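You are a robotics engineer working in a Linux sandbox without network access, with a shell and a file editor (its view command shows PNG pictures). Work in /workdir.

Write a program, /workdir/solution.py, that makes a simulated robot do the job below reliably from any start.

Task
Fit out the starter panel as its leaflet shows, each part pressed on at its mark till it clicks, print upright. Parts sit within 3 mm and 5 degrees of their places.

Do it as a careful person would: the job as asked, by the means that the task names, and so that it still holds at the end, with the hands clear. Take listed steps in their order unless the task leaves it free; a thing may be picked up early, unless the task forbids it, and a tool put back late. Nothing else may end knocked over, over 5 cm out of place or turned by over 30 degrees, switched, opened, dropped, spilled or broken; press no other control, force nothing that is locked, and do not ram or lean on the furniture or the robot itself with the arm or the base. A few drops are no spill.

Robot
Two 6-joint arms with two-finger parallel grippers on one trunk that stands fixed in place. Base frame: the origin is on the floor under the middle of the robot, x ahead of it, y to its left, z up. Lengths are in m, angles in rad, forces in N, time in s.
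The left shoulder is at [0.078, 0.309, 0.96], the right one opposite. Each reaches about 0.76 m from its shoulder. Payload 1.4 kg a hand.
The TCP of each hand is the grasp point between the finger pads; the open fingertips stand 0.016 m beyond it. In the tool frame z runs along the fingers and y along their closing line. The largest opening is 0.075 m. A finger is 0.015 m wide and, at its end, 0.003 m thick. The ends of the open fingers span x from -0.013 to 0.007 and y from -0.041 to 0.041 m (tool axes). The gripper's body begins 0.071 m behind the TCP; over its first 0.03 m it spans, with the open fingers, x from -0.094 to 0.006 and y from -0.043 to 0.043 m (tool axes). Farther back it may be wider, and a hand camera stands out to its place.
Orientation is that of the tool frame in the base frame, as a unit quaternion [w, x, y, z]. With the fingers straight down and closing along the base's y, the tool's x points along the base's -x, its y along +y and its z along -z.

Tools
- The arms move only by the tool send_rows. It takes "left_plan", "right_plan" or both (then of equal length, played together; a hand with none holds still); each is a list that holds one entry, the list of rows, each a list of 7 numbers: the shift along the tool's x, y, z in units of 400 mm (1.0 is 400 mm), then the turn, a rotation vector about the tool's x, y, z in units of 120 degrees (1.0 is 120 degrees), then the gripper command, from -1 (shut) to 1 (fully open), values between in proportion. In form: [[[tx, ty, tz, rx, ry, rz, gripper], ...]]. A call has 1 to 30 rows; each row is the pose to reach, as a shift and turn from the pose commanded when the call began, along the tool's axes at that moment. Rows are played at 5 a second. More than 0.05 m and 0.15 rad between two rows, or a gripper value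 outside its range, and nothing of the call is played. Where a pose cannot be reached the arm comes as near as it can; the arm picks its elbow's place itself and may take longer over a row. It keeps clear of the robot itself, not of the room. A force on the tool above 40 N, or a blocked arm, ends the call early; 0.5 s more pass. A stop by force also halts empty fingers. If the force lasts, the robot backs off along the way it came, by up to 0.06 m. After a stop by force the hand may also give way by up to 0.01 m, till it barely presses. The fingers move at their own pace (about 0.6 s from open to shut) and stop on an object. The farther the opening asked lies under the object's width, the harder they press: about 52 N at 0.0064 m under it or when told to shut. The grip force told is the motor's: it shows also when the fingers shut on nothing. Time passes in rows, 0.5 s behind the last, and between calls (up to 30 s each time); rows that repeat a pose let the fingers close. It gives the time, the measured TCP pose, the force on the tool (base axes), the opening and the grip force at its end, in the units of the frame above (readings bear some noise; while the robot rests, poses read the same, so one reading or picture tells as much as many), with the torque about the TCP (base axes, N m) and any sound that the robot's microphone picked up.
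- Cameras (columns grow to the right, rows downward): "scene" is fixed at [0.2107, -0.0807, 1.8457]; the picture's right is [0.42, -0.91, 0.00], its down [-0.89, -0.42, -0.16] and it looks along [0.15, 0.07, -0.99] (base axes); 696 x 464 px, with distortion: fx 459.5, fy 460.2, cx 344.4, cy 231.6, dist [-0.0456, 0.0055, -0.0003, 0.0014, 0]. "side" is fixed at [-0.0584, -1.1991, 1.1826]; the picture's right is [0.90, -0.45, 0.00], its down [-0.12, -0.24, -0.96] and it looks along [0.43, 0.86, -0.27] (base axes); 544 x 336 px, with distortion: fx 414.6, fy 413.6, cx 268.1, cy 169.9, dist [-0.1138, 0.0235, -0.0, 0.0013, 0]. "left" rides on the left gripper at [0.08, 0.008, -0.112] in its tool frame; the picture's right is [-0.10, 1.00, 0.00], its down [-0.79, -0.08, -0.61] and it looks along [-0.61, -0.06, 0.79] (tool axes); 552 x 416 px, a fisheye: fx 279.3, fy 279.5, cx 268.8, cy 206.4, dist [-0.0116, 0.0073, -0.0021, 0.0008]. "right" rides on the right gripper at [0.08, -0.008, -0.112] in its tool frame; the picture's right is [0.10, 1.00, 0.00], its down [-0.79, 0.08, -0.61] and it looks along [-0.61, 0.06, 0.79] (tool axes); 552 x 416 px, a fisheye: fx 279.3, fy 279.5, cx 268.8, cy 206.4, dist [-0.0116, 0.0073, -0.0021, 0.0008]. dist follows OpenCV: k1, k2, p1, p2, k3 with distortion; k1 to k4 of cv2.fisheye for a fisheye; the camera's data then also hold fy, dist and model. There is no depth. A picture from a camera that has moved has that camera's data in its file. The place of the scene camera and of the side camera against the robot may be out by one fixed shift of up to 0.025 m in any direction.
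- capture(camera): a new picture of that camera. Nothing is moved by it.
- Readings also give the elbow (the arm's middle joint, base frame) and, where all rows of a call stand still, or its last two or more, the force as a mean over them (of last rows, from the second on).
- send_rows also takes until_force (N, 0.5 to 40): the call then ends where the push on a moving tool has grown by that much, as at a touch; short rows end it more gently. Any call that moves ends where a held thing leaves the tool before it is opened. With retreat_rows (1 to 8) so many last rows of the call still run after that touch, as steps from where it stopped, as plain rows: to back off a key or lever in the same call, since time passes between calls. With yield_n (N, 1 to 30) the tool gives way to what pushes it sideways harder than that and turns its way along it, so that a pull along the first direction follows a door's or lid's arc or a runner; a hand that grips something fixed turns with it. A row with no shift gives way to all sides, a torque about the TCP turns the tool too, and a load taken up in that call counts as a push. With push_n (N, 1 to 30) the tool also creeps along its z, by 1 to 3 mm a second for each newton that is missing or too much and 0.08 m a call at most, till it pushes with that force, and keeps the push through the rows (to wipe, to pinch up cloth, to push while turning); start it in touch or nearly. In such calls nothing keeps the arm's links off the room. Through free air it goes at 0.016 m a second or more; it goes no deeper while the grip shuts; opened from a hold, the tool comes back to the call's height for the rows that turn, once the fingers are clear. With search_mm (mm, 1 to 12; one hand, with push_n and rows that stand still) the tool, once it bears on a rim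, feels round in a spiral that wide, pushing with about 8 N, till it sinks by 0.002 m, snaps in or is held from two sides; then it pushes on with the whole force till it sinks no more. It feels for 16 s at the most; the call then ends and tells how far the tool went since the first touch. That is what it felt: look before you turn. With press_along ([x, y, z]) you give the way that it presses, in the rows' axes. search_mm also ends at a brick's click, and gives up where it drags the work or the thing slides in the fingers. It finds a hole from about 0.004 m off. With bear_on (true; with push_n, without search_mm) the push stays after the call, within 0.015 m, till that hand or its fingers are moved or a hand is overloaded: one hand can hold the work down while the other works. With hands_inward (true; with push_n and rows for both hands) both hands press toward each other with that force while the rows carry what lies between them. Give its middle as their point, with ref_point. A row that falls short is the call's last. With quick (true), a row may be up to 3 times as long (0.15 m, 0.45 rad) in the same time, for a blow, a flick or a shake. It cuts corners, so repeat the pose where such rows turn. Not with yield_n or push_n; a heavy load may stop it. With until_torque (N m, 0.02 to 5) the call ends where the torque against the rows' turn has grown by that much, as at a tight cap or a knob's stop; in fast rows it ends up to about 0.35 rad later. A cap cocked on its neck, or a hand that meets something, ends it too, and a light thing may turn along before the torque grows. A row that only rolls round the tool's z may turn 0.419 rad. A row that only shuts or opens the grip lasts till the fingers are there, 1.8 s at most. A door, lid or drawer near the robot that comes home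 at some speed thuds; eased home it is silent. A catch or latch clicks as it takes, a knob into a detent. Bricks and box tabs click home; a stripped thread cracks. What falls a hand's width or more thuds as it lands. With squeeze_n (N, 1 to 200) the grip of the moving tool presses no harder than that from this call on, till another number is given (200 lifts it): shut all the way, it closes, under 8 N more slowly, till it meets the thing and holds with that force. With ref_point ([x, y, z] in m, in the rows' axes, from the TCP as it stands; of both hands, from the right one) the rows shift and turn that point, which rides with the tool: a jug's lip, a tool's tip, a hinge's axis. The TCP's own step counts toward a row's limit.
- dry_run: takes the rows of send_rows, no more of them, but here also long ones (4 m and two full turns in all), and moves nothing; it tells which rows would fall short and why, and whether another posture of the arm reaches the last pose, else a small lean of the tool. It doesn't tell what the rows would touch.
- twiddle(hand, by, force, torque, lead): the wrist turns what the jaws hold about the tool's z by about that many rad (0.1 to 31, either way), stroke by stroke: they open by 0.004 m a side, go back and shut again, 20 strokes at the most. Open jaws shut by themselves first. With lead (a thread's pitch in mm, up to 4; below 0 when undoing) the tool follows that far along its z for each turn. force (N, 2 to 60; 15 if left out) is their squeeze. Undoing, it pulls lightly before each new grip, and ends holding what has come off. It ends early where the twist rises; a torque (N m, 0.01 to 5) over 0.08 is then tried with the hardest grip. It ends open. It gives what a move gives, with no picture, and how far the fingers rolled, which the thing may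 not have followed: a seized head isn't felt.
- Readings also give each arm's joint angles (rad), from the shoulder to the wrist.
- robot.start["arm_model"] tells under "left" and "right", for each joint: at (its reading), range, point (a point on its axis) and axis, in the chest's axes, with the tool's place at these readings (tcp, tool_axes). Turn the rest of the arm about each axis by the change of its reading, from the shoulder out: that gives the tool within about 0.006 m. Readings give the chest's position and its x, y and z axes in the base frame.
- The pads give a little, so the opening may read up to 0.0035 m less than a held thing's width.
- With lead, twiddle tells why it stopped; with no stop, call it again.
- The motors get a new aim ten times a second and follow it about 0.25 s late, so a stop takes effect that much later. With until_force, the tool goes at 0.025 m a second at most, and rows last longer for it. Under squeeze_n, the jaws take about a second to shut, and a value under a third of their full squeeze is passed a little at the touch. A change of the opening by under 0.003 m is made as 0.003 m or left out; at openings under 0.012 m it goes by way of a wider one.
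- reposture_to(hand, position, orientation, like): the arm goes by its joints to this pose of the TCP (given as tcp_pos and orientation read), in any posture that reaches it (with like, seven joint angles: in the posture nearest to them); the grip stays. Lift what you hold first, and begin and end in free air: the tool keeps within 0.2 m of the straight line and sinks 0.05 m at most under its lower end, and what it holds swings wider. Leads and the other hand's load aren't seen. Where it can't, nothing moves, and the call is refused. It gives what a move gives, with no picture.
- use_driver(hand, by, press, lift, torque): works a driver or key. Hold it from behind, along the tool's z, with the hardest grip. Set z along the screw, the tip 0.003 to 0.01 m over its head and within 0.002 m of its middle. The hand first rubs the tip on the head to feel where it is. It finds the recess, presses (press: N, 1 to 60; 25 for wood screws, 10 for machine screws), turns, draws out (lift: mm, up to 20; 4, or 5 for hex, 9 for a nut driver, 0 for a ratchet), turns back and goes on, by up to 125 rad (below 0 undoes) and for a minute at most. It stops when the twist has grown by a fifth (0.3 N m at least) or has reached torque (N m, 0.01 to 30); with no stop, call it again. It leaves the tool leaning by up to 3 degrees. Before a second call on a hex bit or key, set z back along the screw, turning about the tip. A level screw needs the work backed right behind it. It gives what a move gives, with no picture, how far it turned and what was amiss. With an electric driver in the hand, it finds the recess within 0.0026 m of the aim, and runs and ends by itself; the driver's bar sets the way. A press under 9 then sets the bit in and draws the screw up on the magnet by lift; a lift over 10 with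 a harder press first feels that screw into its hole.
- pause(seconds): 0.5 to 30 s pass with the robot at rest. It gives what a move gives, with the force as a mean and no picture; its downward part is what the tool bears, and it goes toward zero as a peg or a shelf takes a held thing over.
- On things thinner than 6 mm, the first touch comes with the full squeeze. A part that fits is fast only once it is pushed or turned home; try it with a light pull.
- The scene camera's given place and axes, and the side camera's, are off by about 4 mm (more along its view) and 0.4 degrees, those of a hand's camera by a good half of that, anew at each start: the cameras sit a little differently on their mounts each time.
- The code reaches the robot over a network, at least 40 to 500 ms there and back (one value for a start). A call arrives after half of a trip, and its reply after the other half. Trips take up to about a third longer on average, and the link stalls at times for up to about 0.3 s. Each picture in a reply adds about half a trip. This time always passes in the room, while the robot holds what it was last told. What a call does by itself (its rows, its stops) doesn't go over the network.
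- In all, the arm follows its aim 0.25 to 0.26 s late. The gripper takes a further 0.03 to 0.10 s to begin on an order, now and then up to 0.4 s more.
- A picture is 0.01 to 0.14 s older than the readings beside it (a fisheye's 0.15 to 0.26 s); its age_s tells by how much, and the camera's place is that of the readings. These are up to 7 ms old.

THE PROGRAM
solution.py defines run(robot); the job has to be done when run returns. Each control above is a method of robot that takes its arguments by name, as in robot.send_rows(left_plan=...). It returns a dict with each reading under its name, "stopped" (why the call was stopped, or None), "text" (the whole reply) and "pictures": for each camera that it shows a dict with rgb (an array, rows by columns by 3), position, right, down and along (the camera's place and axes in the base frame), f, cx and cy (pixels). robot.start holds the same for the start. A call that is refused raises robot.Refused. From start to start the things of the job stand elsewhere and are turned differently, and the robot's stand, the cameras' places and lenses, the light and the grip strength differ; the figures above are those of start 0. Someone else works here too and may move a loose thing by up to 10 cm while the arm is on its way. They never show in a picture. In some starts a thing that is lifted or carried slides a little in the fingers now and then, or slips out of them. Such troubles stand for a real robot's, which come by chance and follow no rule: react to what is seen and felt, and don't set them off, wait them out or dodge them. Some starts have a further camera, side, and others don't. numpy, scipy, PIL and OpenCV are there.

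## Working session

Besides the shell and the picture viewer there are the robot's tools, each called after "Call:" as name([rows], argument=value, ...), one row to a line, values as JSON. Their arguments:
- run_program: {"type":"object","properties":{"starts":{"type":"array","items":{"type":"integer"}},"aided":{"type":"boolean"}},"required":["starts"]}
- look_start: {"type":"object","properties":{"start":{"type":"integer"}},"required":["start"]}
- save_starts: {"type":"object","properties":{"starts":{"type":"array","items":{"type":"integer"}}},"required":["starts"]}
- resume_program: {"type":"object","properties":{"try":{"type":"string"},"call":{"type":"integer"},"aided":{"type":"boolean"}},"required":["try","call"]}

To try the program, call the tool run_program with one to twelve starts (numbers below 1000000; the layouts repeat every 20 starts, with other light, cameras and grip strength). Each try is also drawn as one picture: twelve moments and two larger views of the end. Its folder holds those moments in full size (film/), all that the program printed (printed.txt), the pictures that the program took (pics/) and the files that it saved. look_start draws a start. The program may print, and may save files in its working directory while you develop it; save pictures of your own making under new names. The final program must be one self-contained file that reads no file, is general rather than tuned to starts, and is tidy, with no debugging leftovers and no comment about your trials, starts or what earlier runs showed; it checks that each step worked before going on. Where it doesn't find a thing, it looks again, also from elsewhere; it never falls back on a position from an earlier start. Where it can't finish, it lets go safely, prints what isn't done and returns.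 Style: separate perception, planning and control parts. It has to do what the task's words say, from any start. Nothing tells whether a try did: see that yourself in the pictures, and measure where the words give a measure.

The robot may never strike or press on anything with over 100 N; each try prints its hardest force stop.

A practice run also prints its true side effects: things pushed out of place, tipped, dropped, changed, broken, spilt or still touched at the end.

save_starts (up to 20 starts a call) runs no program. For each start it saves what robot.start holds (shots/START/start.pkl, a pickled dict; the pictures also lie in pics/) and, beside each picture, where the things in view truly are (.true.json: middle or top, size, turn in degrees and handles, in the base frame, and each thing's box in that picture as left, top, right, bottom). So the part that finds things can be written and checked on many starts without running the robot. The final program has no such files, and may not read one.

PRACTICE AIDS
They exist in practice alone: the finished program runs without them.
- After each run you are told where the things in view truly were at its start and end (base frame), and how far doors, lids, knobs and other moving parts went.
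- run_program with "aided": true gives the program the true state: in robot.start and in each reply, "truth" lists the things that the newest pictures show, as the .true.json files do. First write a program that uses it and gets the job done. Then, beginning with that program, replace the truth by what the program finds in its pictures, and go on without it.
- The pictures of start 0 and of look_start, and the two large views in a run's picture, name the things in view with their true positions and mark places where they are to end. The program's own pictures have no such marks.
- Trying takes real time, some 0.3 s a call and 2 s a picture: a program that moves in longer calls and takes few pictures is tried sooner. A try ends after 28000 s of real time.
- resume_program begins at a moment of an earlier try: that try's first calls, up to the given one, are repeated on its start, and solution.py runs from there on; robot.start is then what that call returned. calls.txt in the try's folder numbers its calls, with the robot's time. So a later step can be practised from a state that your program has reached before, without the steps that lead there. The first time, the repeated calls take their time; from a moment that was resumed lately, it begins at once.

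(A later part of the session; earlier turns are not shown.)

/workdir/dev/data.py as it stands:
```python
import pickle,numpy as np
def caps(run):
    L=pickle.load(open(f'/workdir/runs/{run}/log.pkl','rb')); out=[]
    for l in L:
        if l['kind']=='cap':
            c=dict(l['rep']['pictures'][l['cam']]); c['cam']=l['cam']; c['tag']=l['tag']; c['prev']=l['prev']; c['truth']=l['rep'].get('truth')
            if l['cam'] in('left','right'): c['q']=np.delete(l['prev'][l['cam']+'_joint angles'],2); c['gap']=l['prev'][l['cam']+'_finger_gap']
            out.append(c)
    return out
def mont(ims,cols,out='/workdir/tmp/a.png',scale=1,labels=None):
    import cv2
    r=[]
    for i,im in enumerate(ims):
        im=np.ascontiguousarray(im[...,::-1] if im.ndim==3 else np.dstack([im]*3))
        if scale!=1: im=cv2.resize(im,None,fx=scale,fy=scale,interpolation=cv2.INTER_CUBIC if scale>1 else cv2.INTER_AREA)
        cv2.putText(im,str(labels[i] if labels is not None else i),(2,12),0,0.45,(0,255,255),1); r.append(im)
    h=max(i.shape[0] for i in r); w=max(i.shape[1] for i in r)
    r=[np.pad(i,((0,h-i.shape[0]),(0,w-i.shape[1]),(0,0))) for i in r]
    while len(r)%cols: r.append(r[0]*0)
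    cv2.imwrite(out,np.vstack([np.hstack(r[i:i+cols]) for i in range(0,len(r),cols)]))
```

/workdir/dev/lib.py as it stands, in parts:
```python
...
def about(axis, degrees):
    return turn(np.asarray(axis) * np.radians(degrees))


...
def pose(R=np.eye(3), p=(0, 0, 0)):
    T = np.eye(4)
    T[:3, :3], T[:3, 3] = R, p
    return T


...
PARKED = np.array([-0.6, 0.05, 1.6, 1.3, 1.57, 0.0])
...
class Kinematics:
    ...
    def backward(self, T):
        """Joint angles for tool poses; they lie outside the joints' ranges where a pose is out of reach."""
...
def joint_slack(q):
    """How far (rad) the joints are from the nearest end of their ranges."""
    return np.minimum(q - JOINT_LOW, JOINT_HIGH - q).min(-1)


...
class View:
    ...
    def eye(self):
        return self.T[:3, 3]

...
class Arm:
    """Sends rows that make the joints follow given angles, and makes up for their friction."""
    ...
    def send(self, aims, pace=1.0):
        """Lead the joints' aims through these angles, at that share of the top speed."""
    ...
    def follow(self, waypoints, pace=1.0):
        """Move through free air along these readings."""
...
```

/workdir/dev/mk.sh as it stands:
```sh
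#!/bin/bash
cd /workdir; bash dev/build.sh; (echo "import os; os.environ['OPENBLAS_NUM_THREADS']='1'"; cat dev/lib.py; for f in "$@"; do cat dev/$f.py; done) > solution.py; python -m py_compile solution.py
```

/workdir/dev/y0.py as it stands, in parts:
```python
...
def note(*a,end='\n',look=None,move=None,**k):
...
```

```bash
cd /workdir && cat src/h_planning.py src/i_regrasp.py
```

```text
# =============================================================================
# Planning: room for the hand, ways through the air, viewpoints and grasps
# =============================================================================

PAD = np.array([0.5, 0, 10]) * MM
PAD_POINTS = np.array([(x, 0, z) for z in (15, 12, 9, 6, 3, 0) for x in np.linspace(max(z - 19, -10), 5, 4)]) * MM
HAND_MARGINS = HAND_RADII + 0.04 * np.maximum(np.linalg.norm(HAND_CENTRES - PAD, axis=1) - 0.01, 0)
BEAM_MARGINS = HAND_RADII + np.where(HAND_CENTRES[:, 0] > 0.02, 5 * MM, 15 * MM)
LINE_OF_SIGHT = unit(PAD - (0.08, 0, -0.112))


def carry(T, points):
    """Points of a frame as the world sees them, for a batch of that frame's poses."""
    return points @ np.swapaxes(T[..., :3, :3], -1, -2) + T[..., None, :3, 3]


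def hand_centres(tools, gaps):
    return carry(tools, HAND_CENTRES + np.multiply.outer(gaps, HAND_SIDES[:, None] * Y / 2))


def room(centres, radii, bodies, enough=0.03):
    """For each set of spheres, the least distance to the bodies, counted up to `enough`."""
    least = np.full(centres.shape[:-1], enough)
    points, radii, flat = centres.reshape(-1, 3), np.broadcast_to(radii, least.shape).ravel(), least.reshape(-1)
    bottoms = points[:, 2] - radii - enough
    for body in bodies:
        corners = body.corners
        low, high = corners.min(0), corners.max(0)
        near = np.flatnonzero(bottoms < high[2])
        for k in (0, 1):
            near = near[np.abs(points[near, k] - (low[k] + high[k]) / 2) - radii[near] < enough + (high[k] - low[k]) / 2]
        if len(near):
            flat[near] = np.minimum(flat[near], body.distance(points[near]) - radii[near])
    return least.min(-1)


class Space:
    """What one arm has to keep clear of."""

    def __init__(self, calibration, obstacles):
        self.calibration, self.obstacles = calibration, obstacles

    def spheres(self, q, gaps):
        """The arm's spheres in the world, their radii, and their room from the robot's own body."""
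        kinematics = self.calibration.kinematics
        links, radii = kinematics.link_spheres(q)
        nominal = kinematics.forward(q)
        centres = np.concatenate([hand_centres(nominal, gaps), links], 1)
        own = room(centres, np.r_[BEAM_MARGINS, radii + 5 * MM], [Body(SHOULDER_BEAM, pose())])
        return carry(self.calibration.tool(q) @ np.linalg.inv(nominal), centres), np.r_[HAND_MARGINS, radii], own

    def clearance(self, q, gap, load=None):
        """Room round the arm, and round a load (a body in the tool frame), for a batch of readings."""
        centres, radii, own = self.spheres(q, gap)
        if load is not None:
            points = apply(load.T, load.shape.edge_points[::3])
            centres = np.concatenate([centres, carry(self.calibration.tool(q), points)], 1)
            radii = np.r_[radii, np.zeros(len(points))]
        return np.minimum(own + 0.01, room(centres, radii, self.obstacles + [BOARD, TABLE], 0.04))

    def raised(self, q, height):
        """Readings that have the hand higher and drawn in a little, turned as little as may be."""
        weights = np.array([1, 1, 1, 0.1, 0.1, 0.1])[:, None]
        for _ in range(3):
            jacobian = self.calibration.kinematics.jacobian(q, PAD) * weights
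            stiff = 1e-3 + 3e-4 / np.maximum(np.minimum(q - JOINT_LOW, JOINT_HIGH - q), 0.01) ** 2
            step = np.linalg.solve(jacobian.T @ jacobian + np.diag(stiff), jacobian[2] * height / 3)
            q = np.clip(q + step, JOINT_LOW + 0.05, JOINT_HIGH - 0.05)
        return q

    def route(self, start, goal, gap, load=None):
        """Waypoints of a short way with room to spare, or None."""
        def tips(q):
            return carry(self.calibration.kinematics.forward(q), np.array([PAD, (0.08, 0, -0.11), (-0.09, 0, -0.06)]))

        def shortfall(points):
            q = np.vstack([np.linspace(a, b, int(np.abs(b - a).max() / 0.04) + 2) for a, b in zip(points, points[1:])])
            away = np.linalg.norm(tips(q)[:, None] - tips(ends), axis=-1).max(-1)
            wanted = np.minimum((at_ends - 2 * MM + 0.15 * away).min(1), 0.028)
            clearance = self.clearance(q, gap, load)
            return (wanted - clearance).max(), clearance.min()

        ends = np.array([start, goal])
        at_ends = self.clearance(ends, gap, load)
        ups, downs = ([self.raised(q, height) for height in (0.03, 0.07, 0.12, 0.2)] for q in ends)
        ways = [[]] + [[q] for q in ups + downs] + [[a, b] for a in ups for b in downs]
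        random = np.random.default_rng(0)
        detours = []
        for _ in range(60):
            a, b = ups[random.integers(3)], downs[random.integers(3)]
            middle = self.raised(a + random.random(6) * (b - a) + random.normal(0, 0.3, 6), 0.05)
            detours += [[a, middle, b], [middle]]
        best = (np.inf, None)
        for group in (ways, detours):
            for way in sorted(group, key=lambda way: np.abs(np.diff([start, *way, goal], axis=0)).max(1).sum()):
                lack, least = shortfall([start, *way, goal])
                if lack <= 0:
                    return [*way, goal]
                if lack < best[0] and least > min(at_ends.min(), 0.012) - 4 * MM:
                    best = (lack, [*way, goal])
        return best[1]

    def viewpoints(self, point, distance, gap=FULL_GAP):
        """Readings from which the camera sees a point clear of the fingers, and the lines of sight."""
        sight = unit(np.array([-0.22, 0, 1]))
        T = np.tile(np.eye(4), (len(VIEW_TURNS), 1, 1))
        T[:, :3, :3] = VIEW_TURNS
        T[:, :3, 3] = point - VIEW_TURNS @ (distance * sight + self.calibration.mount[:3, 3])
        q = self.calibration.joints(T)
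        keep = np.flatnonzero(joint_slack(q) > 0.08)
        if len(keep):
            keep = keep[self.clearance(q[keep], gap) > 0.025]
        return q[keep], VIEW_TURNS[keep] @ sight


VIEW_TURNS = np.array([about(Z, heading) @ about(X, 180 - lean) @ about(Z, roll)
                       for lean in (0, 15, 30, 45) for heading in range(0, 360, 30 if lean else 360)
                       for roll in range(0, 360, 30)])


class Grasps:
    """All the ways to pinch one kind of part: tool poses in its frame, widths, and how poor each hold is."""

    def __init__(self, shape):
        self.shape = shape
        self.lo, self.hi = shape.lo[:shape.solids], shape.hi[:shape.solids]
        volumes = (self.hi - self.lo).prod(1)
        self.balance = volumes @ (self.lo + self.hi) / 2 / volumes.sum()
        found = []
        for axis in range(3):
            first = np.roll(np.eye(3), axis - 1, 0)
            turns = np.array([about(np.eye(3)[axis], angle) @ first @ about(Z, flip)
                              for angle in np.arange(0, 360, 7.5 if axis == 1 else 15) for flip in (0, 180)])
            tried = []
            for index in np.flatnonzero(volumes > 0.22 * volumes.max()):
                unserved = turns
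                for inset in (9.5 * MM, 4.5 * MM):
                    served = np.zeros(len(unserved), bool)
                    for place in self._pad_places(index, axis, inset):
                        if len(unserved) and all(np.abs(place - other).max() > 3 * MM for other in tried):
                            tried.append(place)
                            T, width, cost = self._pinch(axis, place, unserved)
                            keep = np.isfinite(cost)
                            served |= keep
                            found.append((T[keep], width[keep], cost[keep]))
                    unserved = unserved[~served]
        self.T, self.width, self.cost = (np.concatenate(column) for column in zip(*found))

    def _pad_places(self, index, axis, inset):
        """Spots on a box's faces across an axis: in their middle, and as near to each side as a fingertip gets
        when the part lies on that side."""
        low, high = self.lo[index], self.hi[index]
        return map(np.array, itertools.product(*(
            [0] if k == axis else [(low[k] + high[k]) / 2, low[k] + inset, high[k] - inset] for k in range(3))))

    def _pinch(self, axis, place, turns):
        plane = [k for k in range(3) if k != axis]
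        T = np.array([pose(R, place - R @ PAD) for R in turns])
        pads = carry(T, PAD_POINTS)[:, :, None, plane]
        covered = ((pads > self.lo[:, plane]) & (pads < self.hi[:, plane])).all(3)
        upper = np.where(covered, self.hi[:, axis], -1).max(2)
        lower = np.where(covered, self.lo[:, axis], 1).min(2)
        top, bottom = upper.max(1, keepdims=True), lower.min(1, keepdims=True)
        contact = ((upper > top - MM) & (lower < bottom + MM)).mean(1)
        T[:, axis, 3] = (top + bottom)[:, 0] / 2
        width = (top - bottom)[:, 0]
        clear = room(hand_centres(T, width + 16 * MM), HAND_MARGINS, [Body(self.shape, pose())], 8 * MM)
        cost = 1.5 * (1 - contact) + 15 * np.linalg.norm((place - self.balance)[plane]) + np.exp(-clear / (2 * MM))
        return T, width, np.where((contact > 0.3) & (clear > 0.9 * MM) & (width > 5 * MM) & (width < 60 * MM), cost, np.inf)


@functools.lru_cache(maxsize=None)
def grasps_of(kind):
    return Grasps(kind.shape)


# =============================================================================
# Planning: which hand takes a part how, and where it sets it down to take it anew
# =============================================================================

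HOVER = 0.05
JAW_ROOM = 14 * MM
HARDEST_PRESS = 32.0

# `reach` is the tool's pose in the part's frame before the fingers shut, `grasp` after.
Hold = collections.namedtuple("Hold", "hand reach opening grasp width")
Move = collections.namedtuple("Move", "part hold destination pressing cost")

# Fingers that come in askew turn the part square as they shut: (degrees, change of the tool's pose).
SKEWS = [(0, pose())] + [(abs(angle), shift(PAD) @ pose(about(axis, angle)) @ shift(-PAD))
                         for axis in (X, Z) for angle in (-18, -9, 9, 18)]
ON_A_SIDE = [about(axis, angle) for axis in (Y, X) for angle in (90, -90)]
ATTITUDES = [np.eye(3)] + ON_A_SIDE + [about(X, 180)]


def way_out(tools):
    """Upwards, as nearly as the open fingers can leave a part that way."""
    closing = tools[..., :3, 1]
    return unit(Z - closing * closing[..., 2:])


def pressing_aims(calibration, q, point, force):
    """The aims with which soft joints at q put a force on a point of the tool frame."""
    torques = (force @ calibration.base[:3, :3]) @ calibration.kinematics.jacobian(q, point)[..., :3, :]
    return q + torques / JOINT_STIFFNESS


class Planner:
    """Finds the easiest chain of picks and set-downs that brings one part to a goal."""

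    MOVE_COST = 2.0

    def __init__(self, calibrations, obstacles, part, hold=None):
        """`hold` tells how the part is in a hand already."""
        self.spaces = {hand: Space(calibrations[hand], obstacles) for hand in HANDS}
        self.obstacles, self.part, self.hold, self.grasps = obstacles, part, hold, grasps_of(part.kind)
        self.attitude = max(ATTITUDES, key=lambda attitude: attitude[2] @ part.T[2, :3])

    def strain(self, hand, tools, openings, pressing=False, grace=0.0):
        """How awkward each tool pose is for an arm; infinite where it can't be had."""
        space = self.spaces[hand]
        calibration = space.calibration
        strain = np.full(len(tools), np.inf)
        index = np.flatnonzero((tools[:, 2, 2] < -0.2) & (np.abs(tools[:, 2, 1]) < 0.7))
        above = tools[index]
        above[:, :3, 3] += HOVER * way_out(above)
        q, q_above = calibration.joints(tools[index]), calibration.joints(above)
        slack = np.minimum(joint_slack(q), joint_slack(q_above) + 0.03)
        if pressing:
            slack = np.minimum(slack, joint_slack(pressing_aims(calibration, q, PAD, -HARDEST_PRESS * Z)) + 0.08)
        keep = slack > 0.09 - 10 * grace
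        if keep.any():
            index, q, q_above, slack = index[keep], q[keep], q_above[keep], slack[keep]
            centres, radii, own = space.spheres(q, openings[index])
            near = own < 0.03
            if near.any():
                own[near] = np.minimum(own[near], space.spheres(q_above[near], openings[index][near])[2])
            ground = room(centres, radii, [BOARD, TABLE], 0.012)
            things = np.minimum(own, room(centres, radii, self.obstacles, 0.018))
            cost = (np.exp(-ground / (3 * MM)) + 2.5 * np.exp(-things / (4 * MM)) + 2 * np.exp(-slack / 0.15)
                    + (5 if pressing else 1.5) * (1 + tools[index, 2, 2]) + 3 * (1 + tools[index, 2, :3] @ LINE_OF_SIGHT) ** 2)
            strain[index] = np.where(np.minimum(ground, things - 0.5 * MM) > -grace, cost, np.inf)
        return strain

    def _table(self, hand, poses, columns, pressing=False):
        """Strain of the chosen grasps (a mask) on the part at each pose."""
        table = np.full((len(poses), len(self.grasps.T)), np.inf, np.float32)
        index = np.flatnonzero(np.broadcast_to(columns, len(self.grasps.T)))
        batch = 2500 // (len(index) + 1) + 1
        for first in range(0, len(poses) if len(index) else 0, batch):
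            tools = poses[first:first + batch, None] @ self.grasps.T[index]
            openings = np.tile(self.grasps.width[index] + JAW_ROOM, len(tools))
            table[first:first + batch, index] = self.strain(hand, tools.reshape(-1, 4, 4), openings, pressing).reshape(len(tools), -1)
        if pressing:
            table += 80 * np.hypot(*carry(self.grasps.T, PAD[None])[:, 0, :2].T)
        return table

    def picks(self):
        """For each hand and grasp, the cost of taking the part from where it is, and the skew to do it with."""
        picks = {}
        for hand in HANDS:
            costs = []
            for degrees, skew in SKEWS:
                tools, openings = self.part.T @ self.grasps.T @ skew, self._opening(self.grasps.width, degrees)
                cost = self.strain(hand, tools, openings) + self.grasps.cost + self.MOVE_COST
                index = np.flatnonzero(np.isfinite(cost))
                if degrees and len(index):
                    clear = room(hand_centres(tools[index], openings[index]), HAND_MARGINS, [self.part], 5 * MM)
                    cost[index] += np.where(clear > 1.5 * MM, 1.5 + 0.1 * degrees, np.inf)
                costs.append(cost)
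            picks[hand] = np.min(costs, 0), np.argmin(costs, 0)
        return picks

    @staticmethod
    def _opening(width, degrees):
        return np.minimum(width + JAW_ROOM + 0.4 * MM * degrees, FULL_GAP)

    @property
    def easiest_pick(self):
        return self.MOVE_COST if self.hold else min(costs.min() for costs, _ in self.picks.values())

    def _usable(self, hand):
        """The grasps that a first move may have."""
        return False if self.hold else np.isfinite(self.picks[hand][0])

    def _first_move(self, poses, tables, to_go, pressing):
        """The best move to one of some poses, each with a cost that is still to come."""
        if self.hold:
            openings = np.full(len(poses), self.hold.width + JAW_ROOM)
            costs = to_go + self.strain(self.hold.hand, poses @ self.hold.grasp, openings, pressing, 4 * MM)
            return Move(self.part, self.hold, poses[costs.argmin()], pressing, costs.min() + self.MOVE_COST)
        moves = []
        for hand, (picks, skews) in self.picks.items():
            costs = picks + tables[hand] + to_go[:, None]
            row, column = np.unravel_index(costs.argmin(), costs.shape)
            grasp, width, (degrees, skew) = self.grasps.T[column], self.grasps.width[column], SKEWS[skews[column]]
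            hold = Hold(hand, grasp @ skew, self._opening(width, degrees), grasp, width)
            moves.append(Move(self.part, hold, poses[row], pressing, costs.min()))
        return min(moves, key=lambda move: move.cost)

    def resting_poses(self, attitudes, count=12):
        """Poses on free spots of the board, and how cramped each is."""
        shape = self.part.shape
        spots = np.array([(side * x, y, BOARD_Z) for side in SIDES
                          for x in np.arange(0.135, 0.331, 0.015) for y in np.arange(-0.165, 0.1, 0.015)])
        free = room(spots[:, None] + 0.01 * Z, 0, self.obstacles, 0.1)
        merit = np.minimum(free, 0.08) - 0.1 * remoteness(spots)
        poses = []
        for number in range(count):
            spot = spots[merit.argmax()]
            merit[np.linalg.norm(spots - spot, axis=1) < 0.07] = -1
            for attitude, yaw in itertools.product(attitudes, range(10 * (number % 3), 360, 30)):
                T = pose(about(Z, yaw) @ attitude, spot) @ shift(-shape.middle)
                poses.append(shift((BOARD_Z - apply(T, shape.corners)[:, 2].min()) * Z) @ T)
        poses = np.array(poses)
        points = carry(poses, shape.edge_points[::3])
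        gaps = room(points, 0, self.obstacles)
        keep = (gaps > 8 * MM) & (BOARD.distance(points * (1.01, 1.02, 0) + BOARD_Z * Z).max(1) < 0.1 * MM)
        keep[gaps.argmax()] = True
        return poses[keep], 3 * np.exp(-gaps[keep] / (8 * MM))

    def towards(self, seat):
        """The next move that brings the part towards being pressed on at a seat; its cost is infinite if none does."""
        goals = np.array([seat, seat @ HALF_TURN][:1 + self.part.kind.symmetric])
        ends = {hand: self._table(hand, goals, True, True) for hand in HANDS}
        best = self._first_move(goals, ends, np.zeros(len(goals)), True)
        floor = min(ends[hand].min() for hand in HANDS) + self.easiest_pick
        for stops, attitudes in ((1, ATTITUDES[:1]), (2, [np.eye(3), self.attitude]), (3, ATTITUDES[:5])):
            if np.isinf(floor) or best.cost < floor + stops * (self.MOVE_COST + 2.5):
                break
            poses, cramped = self.resting_poses(attitudes)
            tables = {hand: self._table(hand, poses, self._usable(hand) | np.isfinite(ends[hand]).any(0) | (stops > 1))
                      for hand in HANDS}
            onward = {hand: ends[hand].min(0) for hand in HANDS}
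            for _ in range(stops):
                to_go = cramped + self.MOVE_COST + np.min(
                    [(tables[hand] + (self.grasps.cost + onward[hand])).min(1) for hand in HANDS], 0)
                onward = {hand: np.minimum(onward[hand], (tables[hand] + to_go[:, None]).min(0)) for hand in HANDS}
            best = min(best, self._first_move(poses, tables, to_go, False), key=lambda move: move.cost)
        return best

    def aside(self):
        """The move that sets the part down on a free and handy spot, standing if it can."""
        poses, cramped = self.resting_poses([np.eye(3), self.attitude])
        tables = {hand: self._table(hand, poses, self._usable(hand)) for hand in HANDS}
        return self._first_move(poses, tables, cramped + 10 * remoteness(poses[:, :3, 3]) + 5 * (poses[:, 2, 2] < 0.9), False)


def remoteness(points):
    """How far points are from the places beside the panel where the hands work best."""
    return np.hypot(np.abs(points[:, 0]) - 0.22, points[:, 1] + 0.03)


def plan_step(calibrations, scene, step, spared=()):
    """The next move for a step of the leaflet, or None.  It may be that of another part: one that is in the
    way, or that this step would shut in.  `spared` are parts that were already moved for such a reason."""
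    def planner(part, *without, more=()):
        return Planner(calibrations, scene.obstacles(part, *without) + list(more), part)

    kind, seat = STEPS[step]
    ghost = Body(kind.shape, seat)
    others = [part for part in scene.loose if part not in spared]
    for part in nearby(ghost, others, 0.12):
        if part.kind is not kind and planner(part, more=[ghost]).easiest_pick > max(planner(part).easiest_pick + 1, 6):
            move = planner(part).aside()
            if np.isfinite(move.cost):
                return move
    candidates = [part for part in scene.loose if part.kind is kind]
    move = min((planner(part).towards(seat) if part.print_known else planner(part).aside() for part in candidates),
               key=lambda move: move.cost + 10 * (not move.part.print_known))
    if np.isfinite(move.cost):
        return move
    for part in candidates:
        crowd = sorted(nearby(part, others, 0.08), key=lambda other: other.distance(part.middle))
        crowd.sort(key=lambda other: np.isinf(planner(part, other).easiest_pick))
        for other in crowd:
            move = planner(other).aside()
            if np.isfinite(move.cost):
                return move
    return None
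```

```bash
cd /workdir && cat tmp/j7.py tmp/lg.py tmp/sh.py tmp/ins.py tmp/tr.py; ls tmp runs; du -sh runs; df -h . | tail -1
```

```text
from sv import *
np.set_printoptions(precision=1,formatter={'float':lambda x:'%5.1f'%x})
for r in(4,22):
    R=pickle.load(open(f'runs/011_start{r}/r.pkl','rb')); K=Kinematics('right')
    for tag in dict.fromkeys(x[0] for x in R):
        if tag=='pre': continue
        S=[x for x in R if x[0]==tag]; lag=np.array([x[2]-x[4] for x in S])*1000; got=np.array([x[4]-x[3] for x in S])*1000
        e=np.array([K.forward(x[2])[:3,3]-x[5][:3,3] for x in S])*1000
        print(tag,'step mm %.1f'%(1000*apart(K.forward(S[0][1]),K.forward(S[0][2]))[0]),*(('lag',lag.mean(0),'sd',lag.std(0),'cart sd',e.std(0)) if tag[0] else ()),'got',got[:,tag[1] if tag[0]=='j' else 2].round().astype(int))
from sv import *
def readlog(run):
    L=[]
    with open(f'/workdir/runs/{run}/log.pkl','rb') as f:
        while True:
            try: L.append(pickle.load(f))
            except (EOFError,pickle.UnpicklingError): return L
def view(l):
    p=dict(l['rep']['pictures']); p['rgb']=cv2.imdecode(p['rgb'],1); v=View(p,l['T']); v.block_hand(l['tool'],l['gap']); v.l=l
    v.cast=colour_cast(v,[PANEL,BOARD,TABLE]+parts(l)); return v
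def parts(l):
    P=[]
    for k,T,s,f in l['parts']:
        p=Part(KIND[k],T); p.seated=s; p.facing=f; P.append(p)
    return P
def scene(l):
    S=Scene(); S.parts=parts(l); S.leaflet=None if l['leaflet'] is None else Body(LEAFLET,l['leaflet']); return S
def cals(l):
    C={}
    for h,(v,b,m) in l['cal'].items():
        c=Calibration(Kinematics(h),b,m); c.values=v; C[h]=c
    return C
def img(l): return cv2.imdecode(l['rep']['pictures']['rgb'],1)
from lg import *
# usage: run n[,n...] : pictures with overlay of load (or all parts)
def pic(l,ov=True,crop=None,scale=1):
    v=view(l); P=parts(l); B=[P[l['load']]] if l['load'] is not None else P
    if crop is None: crop=(0,0,552,416)
    if ov and B: return overlay(v,B,[PANEL]+[p for p in P if p not in B],crop,scale)
    x,y,w,h=crop; return cv2.resize(img(l)[y:y+h,x:x+w],None,fx=scale,fy=scale,interpolation=cv2.INTER_CUBIC)
if __name__=='__main__':
    ims=[];lab=[]; crop=None; scale=1; cols=3
    for a in sys.argv[1:]:
        if a=='z': crop=(156,110,240,240); scale=1.6; cols=4; continue
        if 'start' in a: L=readlog(a); continue
        for n in a.split(','):
            ov=not n.endswith('r'); n=int(n.strip('r'))
            while 'T' not in L[n]: n+=1
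            ims.append(pic(L[n],ov,crop,scale)); lab.append(n)
    mont(ims,min(cols,len(ims)),labels=lab)
import sys,re,numpy as np
def nums(s): return [float(x) for x in re.findall(r'-?\d+\.?\d*',s)]
def br(l): return [nums(x) for x in re.findall(r'\[([^\]]*)\]',l)]
for f in sys.argv[2:]:
    print(f); o=''; cnt={}
    for l in open(f):
        m=re.search(r'#\s?(\d+)',l)
        if m: n=m.group(1)
        if l.startswith('STEP'): name=' '.join(l.split()[1:4]); st=l; cnt[l.split()[1]]=cnt.get(l.split()[1],0)
        if l.startswith('   then True'):
            s=st.split()[1]; cnt[s]+=1; show=cnt[s]<=int(sys.argv[1])
            if show: print('\n',n,name[:18],'z',br(l)[-1],'pad',br(st)[3],end=' ')
        if not l.startswith('   touch') and 'pressed' not in l and 'F 12' not in l and 'SETBACK' not in l: continue
        if 'show' not in dir() or not show: continue
        if l.startswith('   touch'): print('| T %.1f %.1f %.1f'%tuple(br(l)[0][:3]),end=' ')
        if 'pressed' in l: v=br(l)[0]; print('P %.1f %.1f %.1f r%.0f'%(*v[:3],np.linalg.norm(v[3:])),'CLICK' if l.split()[1]!='0' else '',end=' ')
        if 'SETBACK' in l: print('SB',l[14:60].strip(),end=''); show=False
    print()
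from lg import *
np.set_printoptions(precision=1,formatter={'float':lambda x:'%5.1f'%x})
def trace(L,a,b,seat):
    last=None
    for l in L[:b]:
        if 'T' in l: last=l
        if l['n']<a or last is None or last['load'] is None: continue
        h=last['cam']; c=cals(last)[h]; T=last['parts'][last['load']][1]
        if 'T' in l: print(l['n'],'   seen',(T[:3,3]-seat[:3,3])*1000); continue
        r=l['rep']; q=np.delete(r[h+'_joint angles'],2)
        T=last['tool']@inverse(c.tool(last['q']))@c.tool(q)@inverse(last['tool'])@T
        print(l['n'],'f' if 'follow' in l else 'n' if 'nudge' in l else ' ',' read',(T[:3,3]-seat[:3,3])*1000,'F',np.array(r[h+'_wrist_force']),'dq',((q-last['q'])*1000).round().astype(int),r.get('heard',''),(r['stopped'] or '')[:50])
if __name__=='__main__':
    L=readlog(sys.argv[1])
    for s in sys.argv[2:]:
        a,b,k=map(int,s.split(',')); trace(L,a,b,STEPS[k][1]); print()
runs:
002_start0
003_start4
004_start13
004_start16
004_start4
005_start4
005_start6
005_start8
006_start4
006_start6
006_start8
007_start4
008_start4
009_start20
009_start21
009_start22
009_start23
009_start25
009_start27
009_start30
009_start32
009_start34
009_start37
010_start20
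010_start22
010_start37
010_start4
011_start22
011_start4

tmp:
a.png
b.png
ba_009_start20.pkl
ba_009_start21.pkl
ba_009_start22.pkl
ba_009_start23.pkl
ba_009_start25.pkl
ba_009_start27.pkl
ba_009_start30.pkl
ba_009_start32.pkl
ba_009_start34.pkl
ba_009_start37.pkl
beam.py
cal.py
cov.py
d1.py
d2.py
d3.py
d4.py
d5.py
d6.py
d7.py
d8.py
d9.py
dims.pkl
dims.py
dims2.py
dims3.pkl
dims3.py
fin.py
fin2.py
gt.pkl
ins.py
j1.py
j2.py
j3.py
j4.py
j5.py
j6.py
j7.py
jd.pkl
kin.py
lg.py
m0.png
m1.png
m2.png
m3.png
o1.txt
o2.txt
p0.py
p1.py
p2.py
pan.pkl
pan.py
pan3.pkl
pan3.py
pan4.pkl
pan4.py
plot.py
r1.py
ramp.py
sh.py
stiff.py
sv.py
t_panel.py
top.txt
tr.py
truth.py
v1.py
v2.py
v3.py
w_20.pkl
w_21.pkl
w_22.pkl
w_23.pkl
w_25.pkl
w_27.pkl
w_30.pkl
w_32.pkl
w_34.pkl
w_37.pkl
1.8G	runs
/dev/vda        252G  4.6G   77G   6% /
```

View /workdir/start0/pics/000_scene.png

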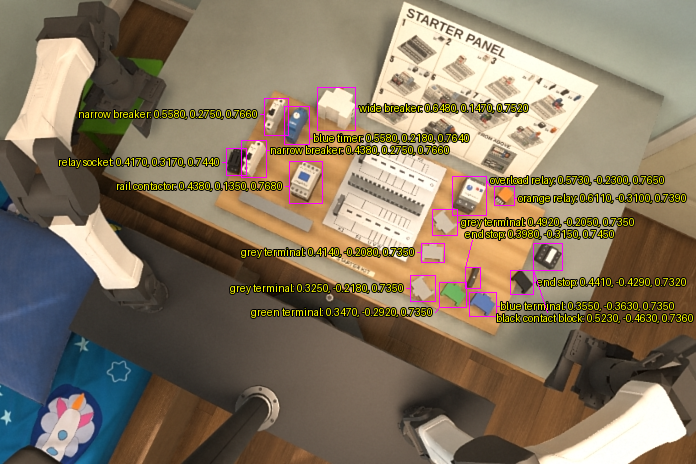

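```bash
cd /workdir && git add src dev/*.sh dev/y0.py >/dev/null 2>&1; git commit -qm "state after run 011" ; cat > dev/y1.py <<'EOF'
def _run(robot):
    a=Arm(robot,'right'); K=a.kinematics; R=[]; b=Arm(robot,'left'); b.follow([PARKED])
    q0=K.backward(pose(about(Z,90)@about(X,180),[.42,-.05,.86])); 
    if joint_slack(q0)<.1: q0=K.backward(pose(about(Z,-90)@about(X,180),[.42,-.05,.86]))
    note(q0); a.follow([PARKED]); a.follow([q0]); d=np.array([1,1,-1,1,1,1.])
    def rec(tag,aims,pace=1):
        q=a.q; p=a.aim; a.send(aims,pace); R.append((tag,p,a.aim,q,a.q,a.told)); pickle.dump(R,open('r.pkl','wb'))
    s=1
    for size,rows in((.5,1),(1,1),(2,1),(4,1),(8,1),(2,3),(16,1)):
        rec('pre',[q0-s*d*.08,q0-s*d*.03,q0-s*d*.03],.5)
        for i in range(16 if size<16 else 8): rec((size,rows),[a.aim+s*d*size*.001]*rows)
        for i in range(4): rec((0,size),[a.aim])
        s=-s
    for j in(3,4,0,1,2):
        rec('pre',[q0-.08*np.eye(6)[j],q0,q0],.5); rec('pre',[np.where(np.arange(6)==j,a.aim,a.q)])
        for i in range(14): rec(('j',j),[a.aim+.003*np.eye(6)[j]])
EOF
bash dev/mk.sh y0 y1; sed -i 's/011_start/012_start/' tmp/j7.py
```

```text
bash: git: command not found
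```

Call:
run_program(starts=[4,22], aided=true)

```text
start 4: the program ran to its end; ended at 198 s after 224 calls; force stops 0; side effects: none; picture: runs/012_start4/film.png
truly, at the start (base frame, m): wide breaker middle [0.458, 0.19, 0.766], turned -90.0 degrees; narrow breaker middle [0.458, 0.325, 0.766], turned -90.0 degrees; narrow breaker middle [0.338, 0.325, 0.766], turned -90.0 degrees; blue timer middle [0.436, 0.4, 0.736], turned 90.0 degrees; relay socket middle [0.323, 0.408, 0.733], turned -83.0 degrees; end stop middle [0.253, -0.22, 0.734], turned -81.0 degrees; rail contactor middle [0.338, 0.185, 0.768], turned -90.0 degrees; overload relay middle [0.473, -0.18, 0.765], turned -90.0 degrees; grey terminal middle [0.383, -0.165, 0.75], turned -90.0 degrees; grey terminal middle [0.383, -0.265, 0.75], turned -90.0 degrees; grey terminal middle [0.231, -0.172, 0.735], turned 147.0 degrees; blue terminal middle [0.286, -0.375, 0.734], turned -90.0 degrees; green terminal middle [0.319, -0.159, 0.735], turned -66.0 degrees; end stop middle [0.243, -0.269, 0.734], turned -117.0 degrees; orange relay middle [0.485, -0.407, 0.73], turned -62.0 degrees; black contact block middle [0.473, -0.258, 0.745], turned -90.0 degrees
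truly, at the end (base frame, m): wide breaker middle [0.458, 0.19, 0.766], turned -90.0 degrees; narrow breaker middle [0.458, 0.325, 0.766], turned -90.0 degrees; narrow breaker middle [0.338, 0.325, 0.766], turned -90.0 degrees; blue timer middle [0.436, 0.4, 0.736], turned 90.0 degrees; relay socket middle [0.323, 0.408, 0.733], turned -83.0 degrees; end stop middle [0.253, -0.22, 0.734], turned -81.0 degrees; rail contactor middle [0.338, 0.185, 0.768], turned -90.0 degrees; overload relay middle [0.473, -0.18, 0.765], turned -90.0 degrees; grey terminal middle [0.383, -0.165, 0.75], turned -90.0 degrees; grey terminal middle [0.383, -0.265, 0.75], turned -90.0 degrees; grey terminal middle [0.231, -0.172, 0.735], turned 147.0 degrees; blue terminal middle [0.286, -0.375, 0.734], turned -90.0 degrees; green terminal middle [0.319, -0.159, 0.735], turned -66.0 degrees; end stop middle [0.243, -0.269, 0.734], turned -117.0 degrees; orange relay middle [0.485, -0.407, 0.73], turned -62.0 degrees; black contact block middle [0.473, -0.258, 0.745], turned -90.0 degrees

start 22: the program ran to its end; ended at 237 s after 224 calls; force stops 0; side effects: none; picture: runs/012_start22/film.png
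truly, at the start (base frame, m): wide breaker middle [0.552, 0.113, 0.752], turned 0.0 degrees; narrow breaker middle [0.458, 0.275, 0.766], turned -90.0 degrees; narrow breaker middle [0.338, 0.275, 0.766], turned -90.0 degrees; blue timer middle [0.458, 0.218, 0.764], turned -90.0 degrees; relay socket middle [0.338, 0.212, 0.744], turned -90.0 degrees; end stop middle [0.243, -0.357, 0.734], turned 106.0 degrees; rail contactor middle [0.338, 0.135, 0.768], turned -90.0 degrees; overload relay middle [0.473, -0.23, 0.765], turned -90.0 degrees; grey terminal middle [0.383, -0.215, 0.75], turned -90.0 degrees; grey terminal middle [0.383, -0.315, 0.75], turned -90.0 degrees; grey terminal middle [0.298, -0.215, 0.75], turned -90.0 degrees; blue terminal middle [0.383, -0.365, 0.75], turned -90.0 degrees; green terminal middle [0.26, -0.267, 0.735], turned -65.0 degrees; end stop middle [0.222, -0.158, 0.734], turned 176.0 degrees; orange relay middle [0.469, -0.422, 0.739], turned -93.0 degrees; black contact block middle [0.392, -0.455, 0.736], turned -77.0 degrees
truly, at the end (base frame, m): wide breaker middle [0.552, 0.113, 0.752], turned 0.0 degrees; narrow breaker middle [0.458, 0.275, 0.766], turned -90.0 degrees; narrow breaker middle [0.338, 0.275, 0.766], turned -90.0 degrees; blue timer middle [0.458, 0.218, 0.764], turned -90.0 degrees; relay socket middle [0.338, 0.212, 0.744], turned -90.0 degrees; end stop middle [0.243, -0.357, 0.734], turned 106.0 degrees; rail contactor middle [0.338, 0.135, 0.768], turned -90.0 degrees; overload relay middle [0.473, -0.23, 0.765], turned -90.0 degrees; grey terminal middle [0.383, -0.215, 0.75], turned -90.0 degrees; grey terminal middle [0.383, -0.315, 0.75], turned -90.0 degrees; grey terminal middle [0.298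, -0.215, 0.75], turned -90.0 degrees; blue terminal middle [0.383, -0.365, 0.75], turned -90.0 degrees; green terminal middle [0.26, -0.267, 0.735], turned -65.0 degrees; end stop middle [0.222, -0.158, 0.734], turned 176.0 degrees; orange relay middle [0.469, -0.422, 0.739], turned -93.0 degrees; black contact block middle [0.392, -0.455, 0.736], turned -77.0 degrees
```

```bash
cd /workdir && cat runs/012_start4/out.txt | tail -5; python tmp/j7.py
```

```text
[ 0.7  0.8  1.1  1.2  1.6 -0.9]
END calls 224 cpu 1
(0.5, 1) step mm 0.2 lag [  8.8  15.1 -13.4   8.8  10.5   8.0] sd [  1.5   2.3   4.1   2.9   1.8   1.8] cart sd [  0.4   0.6   1.5] got [ -1   0   0   0 -11  -2   0   0   0   0   0   0   0   0   0   0]
(0, 0.5) step mm 0.0 got [0 0 0 0]
(1, 1) step mm 0.3 lag [ -7.8 -25.8   5.0  -5.6  -6.9  -6.7] sd [  1.3   3.7   2.5   2.9   1.1   1.0] cart sd [  0.4   0.4   0.9] got [ 0  0  0  0  0  0  0  5  2  0  0  0  0  0  0 -2]
(0, 1) step mm 0.0 got [0 0 0 0]
(2, 1) step mm 0.7 lag [  6.9  20.1 -18.2  12.2   9.8   8.0] sd [  1.2   2.3   3.6   3.1   1.5   1.1] cart sd [  0.4   0.5   1.0] got [  0 -12   0   0   0  -9   0   0  -9   0   0  -2   0   0   0   0]
(0, 2) step mm 0.0 got [0 0 0 0 0 0 0 0]
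(4, 1) step mm 1.3 lag [ -9.6 -29.6  10.5  -9.7  -9.3 -11.2] sd [  1.1   5.3   4.9   3.0   1.1   1.2] cart sd [  0.3   0.6   1.8] got [ 0  9  0  5  2  0  9  0  2 15  2  0 16  0  0 12]
(0, 4) step mm 0.0 got [0 0 0 0]
(8, 1) step mm 2.7 lag [  8.6  25.1 -25.7  16.2  13.1  13.3] sd [  1.6   2.9   4.0   3.4   1.8   1.7] cart sd [  0.4   0.6   0.7] got [-14   0 -21   0 -12  -5 -14  -3 -13  -7 -10  -4 -14  -8  -6  -8]
(0, 8) step mm 0.0 got [-7  0  0  0]
(2, 3) step mm 0.7 lag [ -8.4 -29.3   6.7  -7.3  -7.8  -7.0] sd [  1.2   3.1   3.7   2.9   1.3   1.2] cart sd [  0.5   0.5   0.5] got [ 5  4  3  2  0  2  0  8  0  0  4  0  0  0 15  4]
(16, 1) step mm 5.4 lag [  8.3  28.0 -29.8  18.7  13.5  12.6] sd [  1.7   3.4   5.9   3.3   1.6   1.7] cart sd [  0.5   0.4   0.5] got [-16  -7 -21  -3 -30 -10 -28  -4]
(0, 16) step mm 0.0 got [0 0 0 0]
('j', 3) step mm 0.7 lag [ -1.7  -0.3  -4.0  15.5   0.0   1.3] sd [  0.7   0.7   1.7   2.3   0.0   1.0] cart sd [  0.4   0.4   0.4] got [ 4  1  0  4 -2  4  5  5  2  5  2  0  3  4]
('j', 4) step mm 0.5 lag [ -1.4  -1.0  -7.0   0.0  10.9  -1.4] sd [  1.0   0.0   0.8   0.0   2.3   0.9] cart sd [  0.3   0.3   0.3] got [7 1 0 7 4 0 0 9 0 0 6 2 0 7]
('j', 0) step mm 1.3 lag [  8.1  -0.6  -9.5   1.9  -2.0  -1.7] sd [  1.3   0.5   2.5   1.8   0.0   0.7] cart sd [  0.3   0.5   0.5] got [0 2 2 3 2 4 1 7 0 4 3 2 2 3]
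('j', 1) step mm 1.3 lag [ -0.9  26.0 -16.0   4.6  -0.1   0.0] sd [  1.0   2.4   0.0   1.3   0.5   0.0] cart sd [  0.3   0.3   1.0] got [0 2 0 0 9 0 0 9 0 0 8 4 1 4]
('j', 2) step mm 1.1 lag [ -1.7   0.0  -0.8   1.7  -2.0  -0.3] sd [  0.7   0.0   2.9   1.0   0.0   0.7] cart sd [  0.6   0.5   0.7] got [ 2  5 11  0  0 10 -2  2  7  0  4  1  2  7]
(0.5, 1) step mm 0.2 lag [  4.4   8.1 -22.0  13.5  12.6  14.7] sd [  1.3   2.3   1.6   2.6   1.9   1.1] cart sd [  0.5   0.8   1.3] got [ 0  0  0  0 -2 -1  0  0  0  0  0 -6  0  0  0  0]
(0, 0.5) step mm 0.0 got [0 0 0 0]
(1, 1) step mm 0.3 lag [ -6.3 -30.0  18.0 -12.3 -11.6 -10.9] sd [  1.5   3.8   3.5   2.5   3.0   1.5] cart sd [  0.6   0.4   1.5] got [ 2  0  0  0  2  0  0  0  0  0  2  0  1 11  0  3]
(0, 1) step mm 0.0 got [0 0 0 0]
(2, 1) step mm 0.7 lag [  5.8  20.5 -21.3  10.6  14.7  12.1] sd [  1.5   3.2   3.1   2.6   2.0   1.8] cart sd [  0.5   0.4   1.2] got [  0   0   0  -2  -5  -6   0   0  -1   0   0 -13   0   0   0  -7]
(0, 2) step mm 0.0 got [0 0 0 0 0 0 0 0]
(4, 1) step mm 1.3 lag [ -7.4 -29.8   8.1  -7.5 -12.6 -12.0] sd [  2.1   4.4   6.7   4.1   2.1   1.8] cart sd [  0.6   0.5   0.5] got [13  0  0  0  1  0  6  0  1  7  4 17  0  0  0  4]
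(0, 4) step mm 0.0 got [8 0 0 0]
(8, 1) step mm 2.7 lag [  5.6  26.3 -28.7  15.9  15.8  15.0] sd [  1.3   3.8   4.8   3.1   2.3   2.0] cart sd [  0.5   0.4   1.2] got [ -5 -18 -10  -4  -2  -7  -3 -19   0 -23   0 -10  -2 -14  -2 -12]
(0, 8) step mm 0.0 got [0 0 0 0]
(2, 3) step mm 0.7 lag [ -6.9 -25.1  -0.9  -1.8 -12.3 -11.5] sd [  1.9   2.9   2.7   2.8   2.7   2.3] cart sd [  0.6   0.2   0.5] got [2 0 0 2 0 1 0 7 0 2 0 4 3 0 0 0]
(16, 1) step mm 5.4 lag [  6.9  29.8 -34.3  21.4  17.3  17.4] sd [  1.5   2.2   3.9   2.8   1.3   2.3] cart sd [  0.6   0.5   0.3] got [-10 -19 -13 -12 -15 -14 -28  -7]
(0, 16) step mm 0.0 got [0 0 0 0]
('j', 3) step mm 0.7 lag [  0.0   0.0  -9.4  15.0  -0.6  -2.0] sd [  0.0   0.0   3.0   4.0   0.5   0.0] cart sd [  0.6   0.4   0.7] got [ 0  0  6  0  5  0  2  1  0  4  3  0  4 12]
('j', 4) step mm 0.5 lag [  0.6  -2.0  -7.5   0.6  14.2  -1.0] sd [  0.9   0.0   1.3   0.9   1.5   1.0] cart sd [  0.4   0.1   0.3] got [0 6 1 0 6 0 5 2 5 0 3 4 5 0]
('j', 0) step mm 1.3 lag [  4.5  -2.0  -9.0   2.9  -1.7  -2.0] sd [  1.8   0.0   1.0   1.0   0.7   0.0] cart sd [  0.5   0.7   0.1] got [2 1 2 0 4 3 2 3 4 3 4 0 5 2]
('j', 1) step mm 1.3 lag [ -0.5  25.0  -2.0   2.6  -2.0  -2.0] sd [  0.5   4.5   0.0   0.8   0.0   0.0] cart sd [  0.5   0.3   1.7] got [ 0 14  0  0  0  0  7  2  0  3  0  4  3  0]
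('j', 2) step mm 1.1 lag [ -0.8  -1.1   4.2   0.1  -2.0   0.0] sd [  0.4   1.0   4.7   0.9   0.0   0.0] cart sd [  1.0   0.8   1.0] got [0 5 4 0 5 0 0 0 0 5 6 0 0 5]
```

```bash
cd /workdir && grep -n "search_mm\|push_n\|yield_n\|until_force" dev/x*.py dev/e*.py dev/base0.py | cut -c1-260; cat tmp/sv.py | cut -c1-220; for r in 4 20 22 37; do grep -n "SEATED\|FAILED" runs/010_start$r/out.txt | cut -c1-120 | tr '\n' ';' | sed 's/  */ /g'; echo; done
```

```text
import os; os.environ['OPENBLAS_NUM_THREADS']='1'
import sys,pickle,time; sys.path[:0]=['/workdir/dev','/workdir/tmp']
from libn import *
from data import mont
np.set_printoptions(suppress=True,linewidth=200,precision=2)
NAMES={'wide breaker':WIDE_BREAKER,'narrow breaker':NARROW_BREAKER,'blue timer':TIMER,'relay socket':SOCKET,'end stop':END_STOP,'rail contactor':CONTACTOR,'overload relay':OVERLOAD,'grey terminal':GREY_TERMINAL,'blue ter
def load(run):
    L=pickle.load(open(f'/workdir/runs/{run}/log.pkl','rb')); V=[]
    for l in L:
        if l['kind']=='cap' and 'T' in l:
            v=View(l['rep']['pictures'][l['cam']],l['T'] if l['match']>.42 else l['T0']); v.block_hand(l['tool'] if l['match']>.42 else l['T0']@inverse(l['T'])@l['tool'],l['prev'][l['cam']+'_finger_gap']); v.l=l
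            if l['match']>.42 or l['tag']!='cal': V.append(v)
    tr=L[0]['rep']['truth']; c=[t for t in tr if t['name']=='rail contactor'][0]['centre']
    W=pose(about(Z,-90),(c[0]+.055,c[1]-.185,.733))
    return V,[(NAMES[t['name']],apply(inverse(W),t['centre']),t) for t in tr],L
def overlay(v,bodies,others=(),crop=None,scale=2):
    o=Outline(v,bodies,others); uv=v.project(o.points)
    if crop is None:
        c=v.project(bodies[0].middle).astype(int); crop=(c[0]-70,c[1]-70,140,140)
    x,y,w,h=crop
    im=cv2.warpAffine(v.rgb.clip(0,255).astype('u1'),np.array([[scale,0,-x*scale],[0,scale,-y*scale]],float),(int(w*scale),int(h*scale)),flags=cv2.INTER_CUBIC)
    for u in (uv-(x,y))*scale: cv2.circle(im,tuple((u*8).round().astype(int)),6,(255,0,255),-1,cv2.LINE_AA,3)
    return im
KIND={k.name:k for k,_ in STEPS}
def gt(run):
    B=[]
    for n,T,m in pickle.load(open('/workdir/tmp/gt.pkl','rb'))[run]:
        b=Body(KIND[n].shape,T); b.kind=KIND[n]; B.append(b)
    return B
RUNS=sorted(r for r in os.listdir('/workdir/runs') if r.startswith('009'))
def loadba(run):
    V,tr,L=load(run); d=pickle.load(open(f'/workdir/tmp/ba_{run}.pkl','rb')); B=[]
    for v,T,C in zip(V,d['V'],d['C']): v.T=T; v.C=C
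    for n,T in d['B']:
        b=Body(KIND[n].shape,T); b.kind=KIND[n]; B.append(b)
    return V,B,L
def strip(V,p0,du,dv,n,m,w=lambda v,P:vantage(v,P)):
    P=np.array(p0)*MM+np.arange(n)[None,:,None]*np.array(du)*MM+np.arange(m)[:,None,None]*np.array(dv)*MM; S=0;W=1e-9
    for v in V:
        px=v.project(P).astype('f4'); k=(w(v,P)*lookup(v.usable,px))[...,None]; S=S+k*cv2.remap(v.rgb,px,None,cv2.INTER_CUBIC); W=W+k
    return S/W
def replay(run,show=False):
    V,B,L=loadba(run); o=[]
    for cl in [l for l in L if l['kind']=='calib']:
        h=cl['hand']; c=Calibration(Kinematics(h),shift(.02*Z)@cl['first_base'],cl['first_mount'])
        for v in [v for v in V if v.l['cam']==h]:
            Tb=v.T; q,d=v.l['q'],v.l['drift']; v.T=c.tool(q,d)@c.mount
            f=Fit([v],[PANEL,BOARD],[TABLE],v.T,2*c.doubt(q))
            if f.match>.45: v.T=inverse(f.G)@v.T; c.learn(q,d,v.T,f.information)
            o.append('%.0f(%.0f)'%(np.linalg.norm(apply(v.T,[0,-.1,.27])-apply(Tb,[0,-.1,.27]))*1000,f.match*100)); v.cast=colour_cast(v,[PANEL,BOARD,TABLE])
    if show: print(*o)
    return V,B,L
18: SEATED wide breaker [-0.1 0.2 -0.9 2.5 9.4 -4.4];50: SEATED narrow breaker [ 1.2 -0.6 -2. -5.4 14.1 -8.5];72: SEATED narrow breaker [ -0.6 -0.5 -1. -11.3 13.7 5.8];533:FAILED 3;632: SEATED relay socket [-0.5 0.1 0. 10.3 15.4 -4.2];1000:FAILED 5;1065: SEATED contactor [ 0.6 0.4 -0.2 1.3 10.3 -4. ];1247:FAILED 7;1307: SEATED grey terminal [ 1.2 0.6 -0. -3.3 -4.4 -20.7];1724:FAILED 9;2179: SEATED grey terminal [ 2.7 0. -2.3 16.6 -48.1 -3. ];2477: SEATED blue terminal [ 0.3 -0.1 -1.2 1.3 17.7 -1.7];2688:FAILED 12;2825:FAILED 13;3073: SEATED contact block [ 1.3 0.4 -0.6 2.8 1.3 -3.1];4357:FAILED 15;5420: SEATED duct cover [-0.2 0.1 0.8 -0.4 6.6 3.8];
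42: SEATED wide breaker [ 1.9 -0.3 0.8 -6.1 -5.4 4.6];64: SEATED narrow breaker [-0.6 0.6 0.9 1.5 28.1 -2.2];142: SEATED narrow breaker [ 1.6 -0.1 -0.8 -1.2 -15.8 -1.9];192: SEATED timer [-1.4 0.1 -0.3 4.3 20.9 8.8];288: SEATED relay socket [ -0.6 -0.1 -0.8 -16.9 40.3 -5.9];320: SEATED end stop [ 2.9 0.2 -0.2 -18.6 -46.1 1.8];350: SEATED contactor [ 0.3 0.4 -0.5 1.4 4.9 -0.8];464:FAILED 7;571:FAILED 8;811: SEATED grey terminal [-1.2 0.4 -0.6 11.2 16.3 15.7];1396: SEATED grey terminal [ 0.5 0. -1.3 -0.7 18.3 -3.3];1784: SEATED blue terminal [ 0.4 0.6 -1.7 17.9 67.9 -2.3];2187: SEATED green terminal [ 0.7 0.1 -0.9 2.3 7.8 -5. ];2454: SEATED end stop [ -0.2 0. 4.1 -44.8 20.9 -48.6];2585: SEATED contact block [-0.5 0.9 -1.9 0.1 4.2 2.6];3342: SEATED orange relay [ -1.5 -1.2 1.2 -52.5 -57.3 -6.3];3603: SEATED duct cover [-1.7 0.2 1.7 -8.9 5.4 -2.2];
578: SEATED narrow breaker [-0.6 0.7 -0.4 6.4 3.9 8.5];1061:FAILED 2;2045:FAILED 3;2386:FAILED 4;2877:FAILED 5;3042: SEATED contactor [ 1.6 0. 0.9 3. -0.4 -1.1];4573:FAILED 7;4825:FAILED 8;5060:FAILED 9;5291:FAILED 10;5333: SEATED blue terminal [ 0.2 0.8 -1.5 0.9 -5.5 7. ];5961:FAILED 12;6031: SEATED end stop [-1.5 -0.2 0.2 -9.9 41.4 11.1];6078: SEATED contact block [ 0.1 0.3 -1.5 7.1 -10.9 3.2];7572:FAILED 15;7650: SEATED duct cover [ 0. 0.1 2.1 -3.7 22.2 -0.5];
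247:FAILED 0;358: SEATED narrow breaker [ -0.6 0.8 -0.7 3.9 10.3 -18.3];425: SEATED narrow breaker [ 0.2 0.7 0.2 13.1 -25.2 13.6];769: SEATED timer [ -1.2 0.1 0.7 33.1 -17.9 0.6];853: SEATED relay socket [-1.3 0.3 -0.8 2. 5.3 -5.2];1060:FAILED 5;1101: SEATED contactor [-0.6 0.5 -0.5 -1.5 6.9 -3.9];1685:FAILED 7;2213:FAILED 8;2530:FAILED 9;2689:FAILED 10;3110:FAILED 11;3298:FAILED 12;3372:FAILED 13;3901:FAILED 14;4273:FAILED 15;5576: SEATED duct cover [ 0.1 0.4 1.9 12.7 19.2 -2.6];
```

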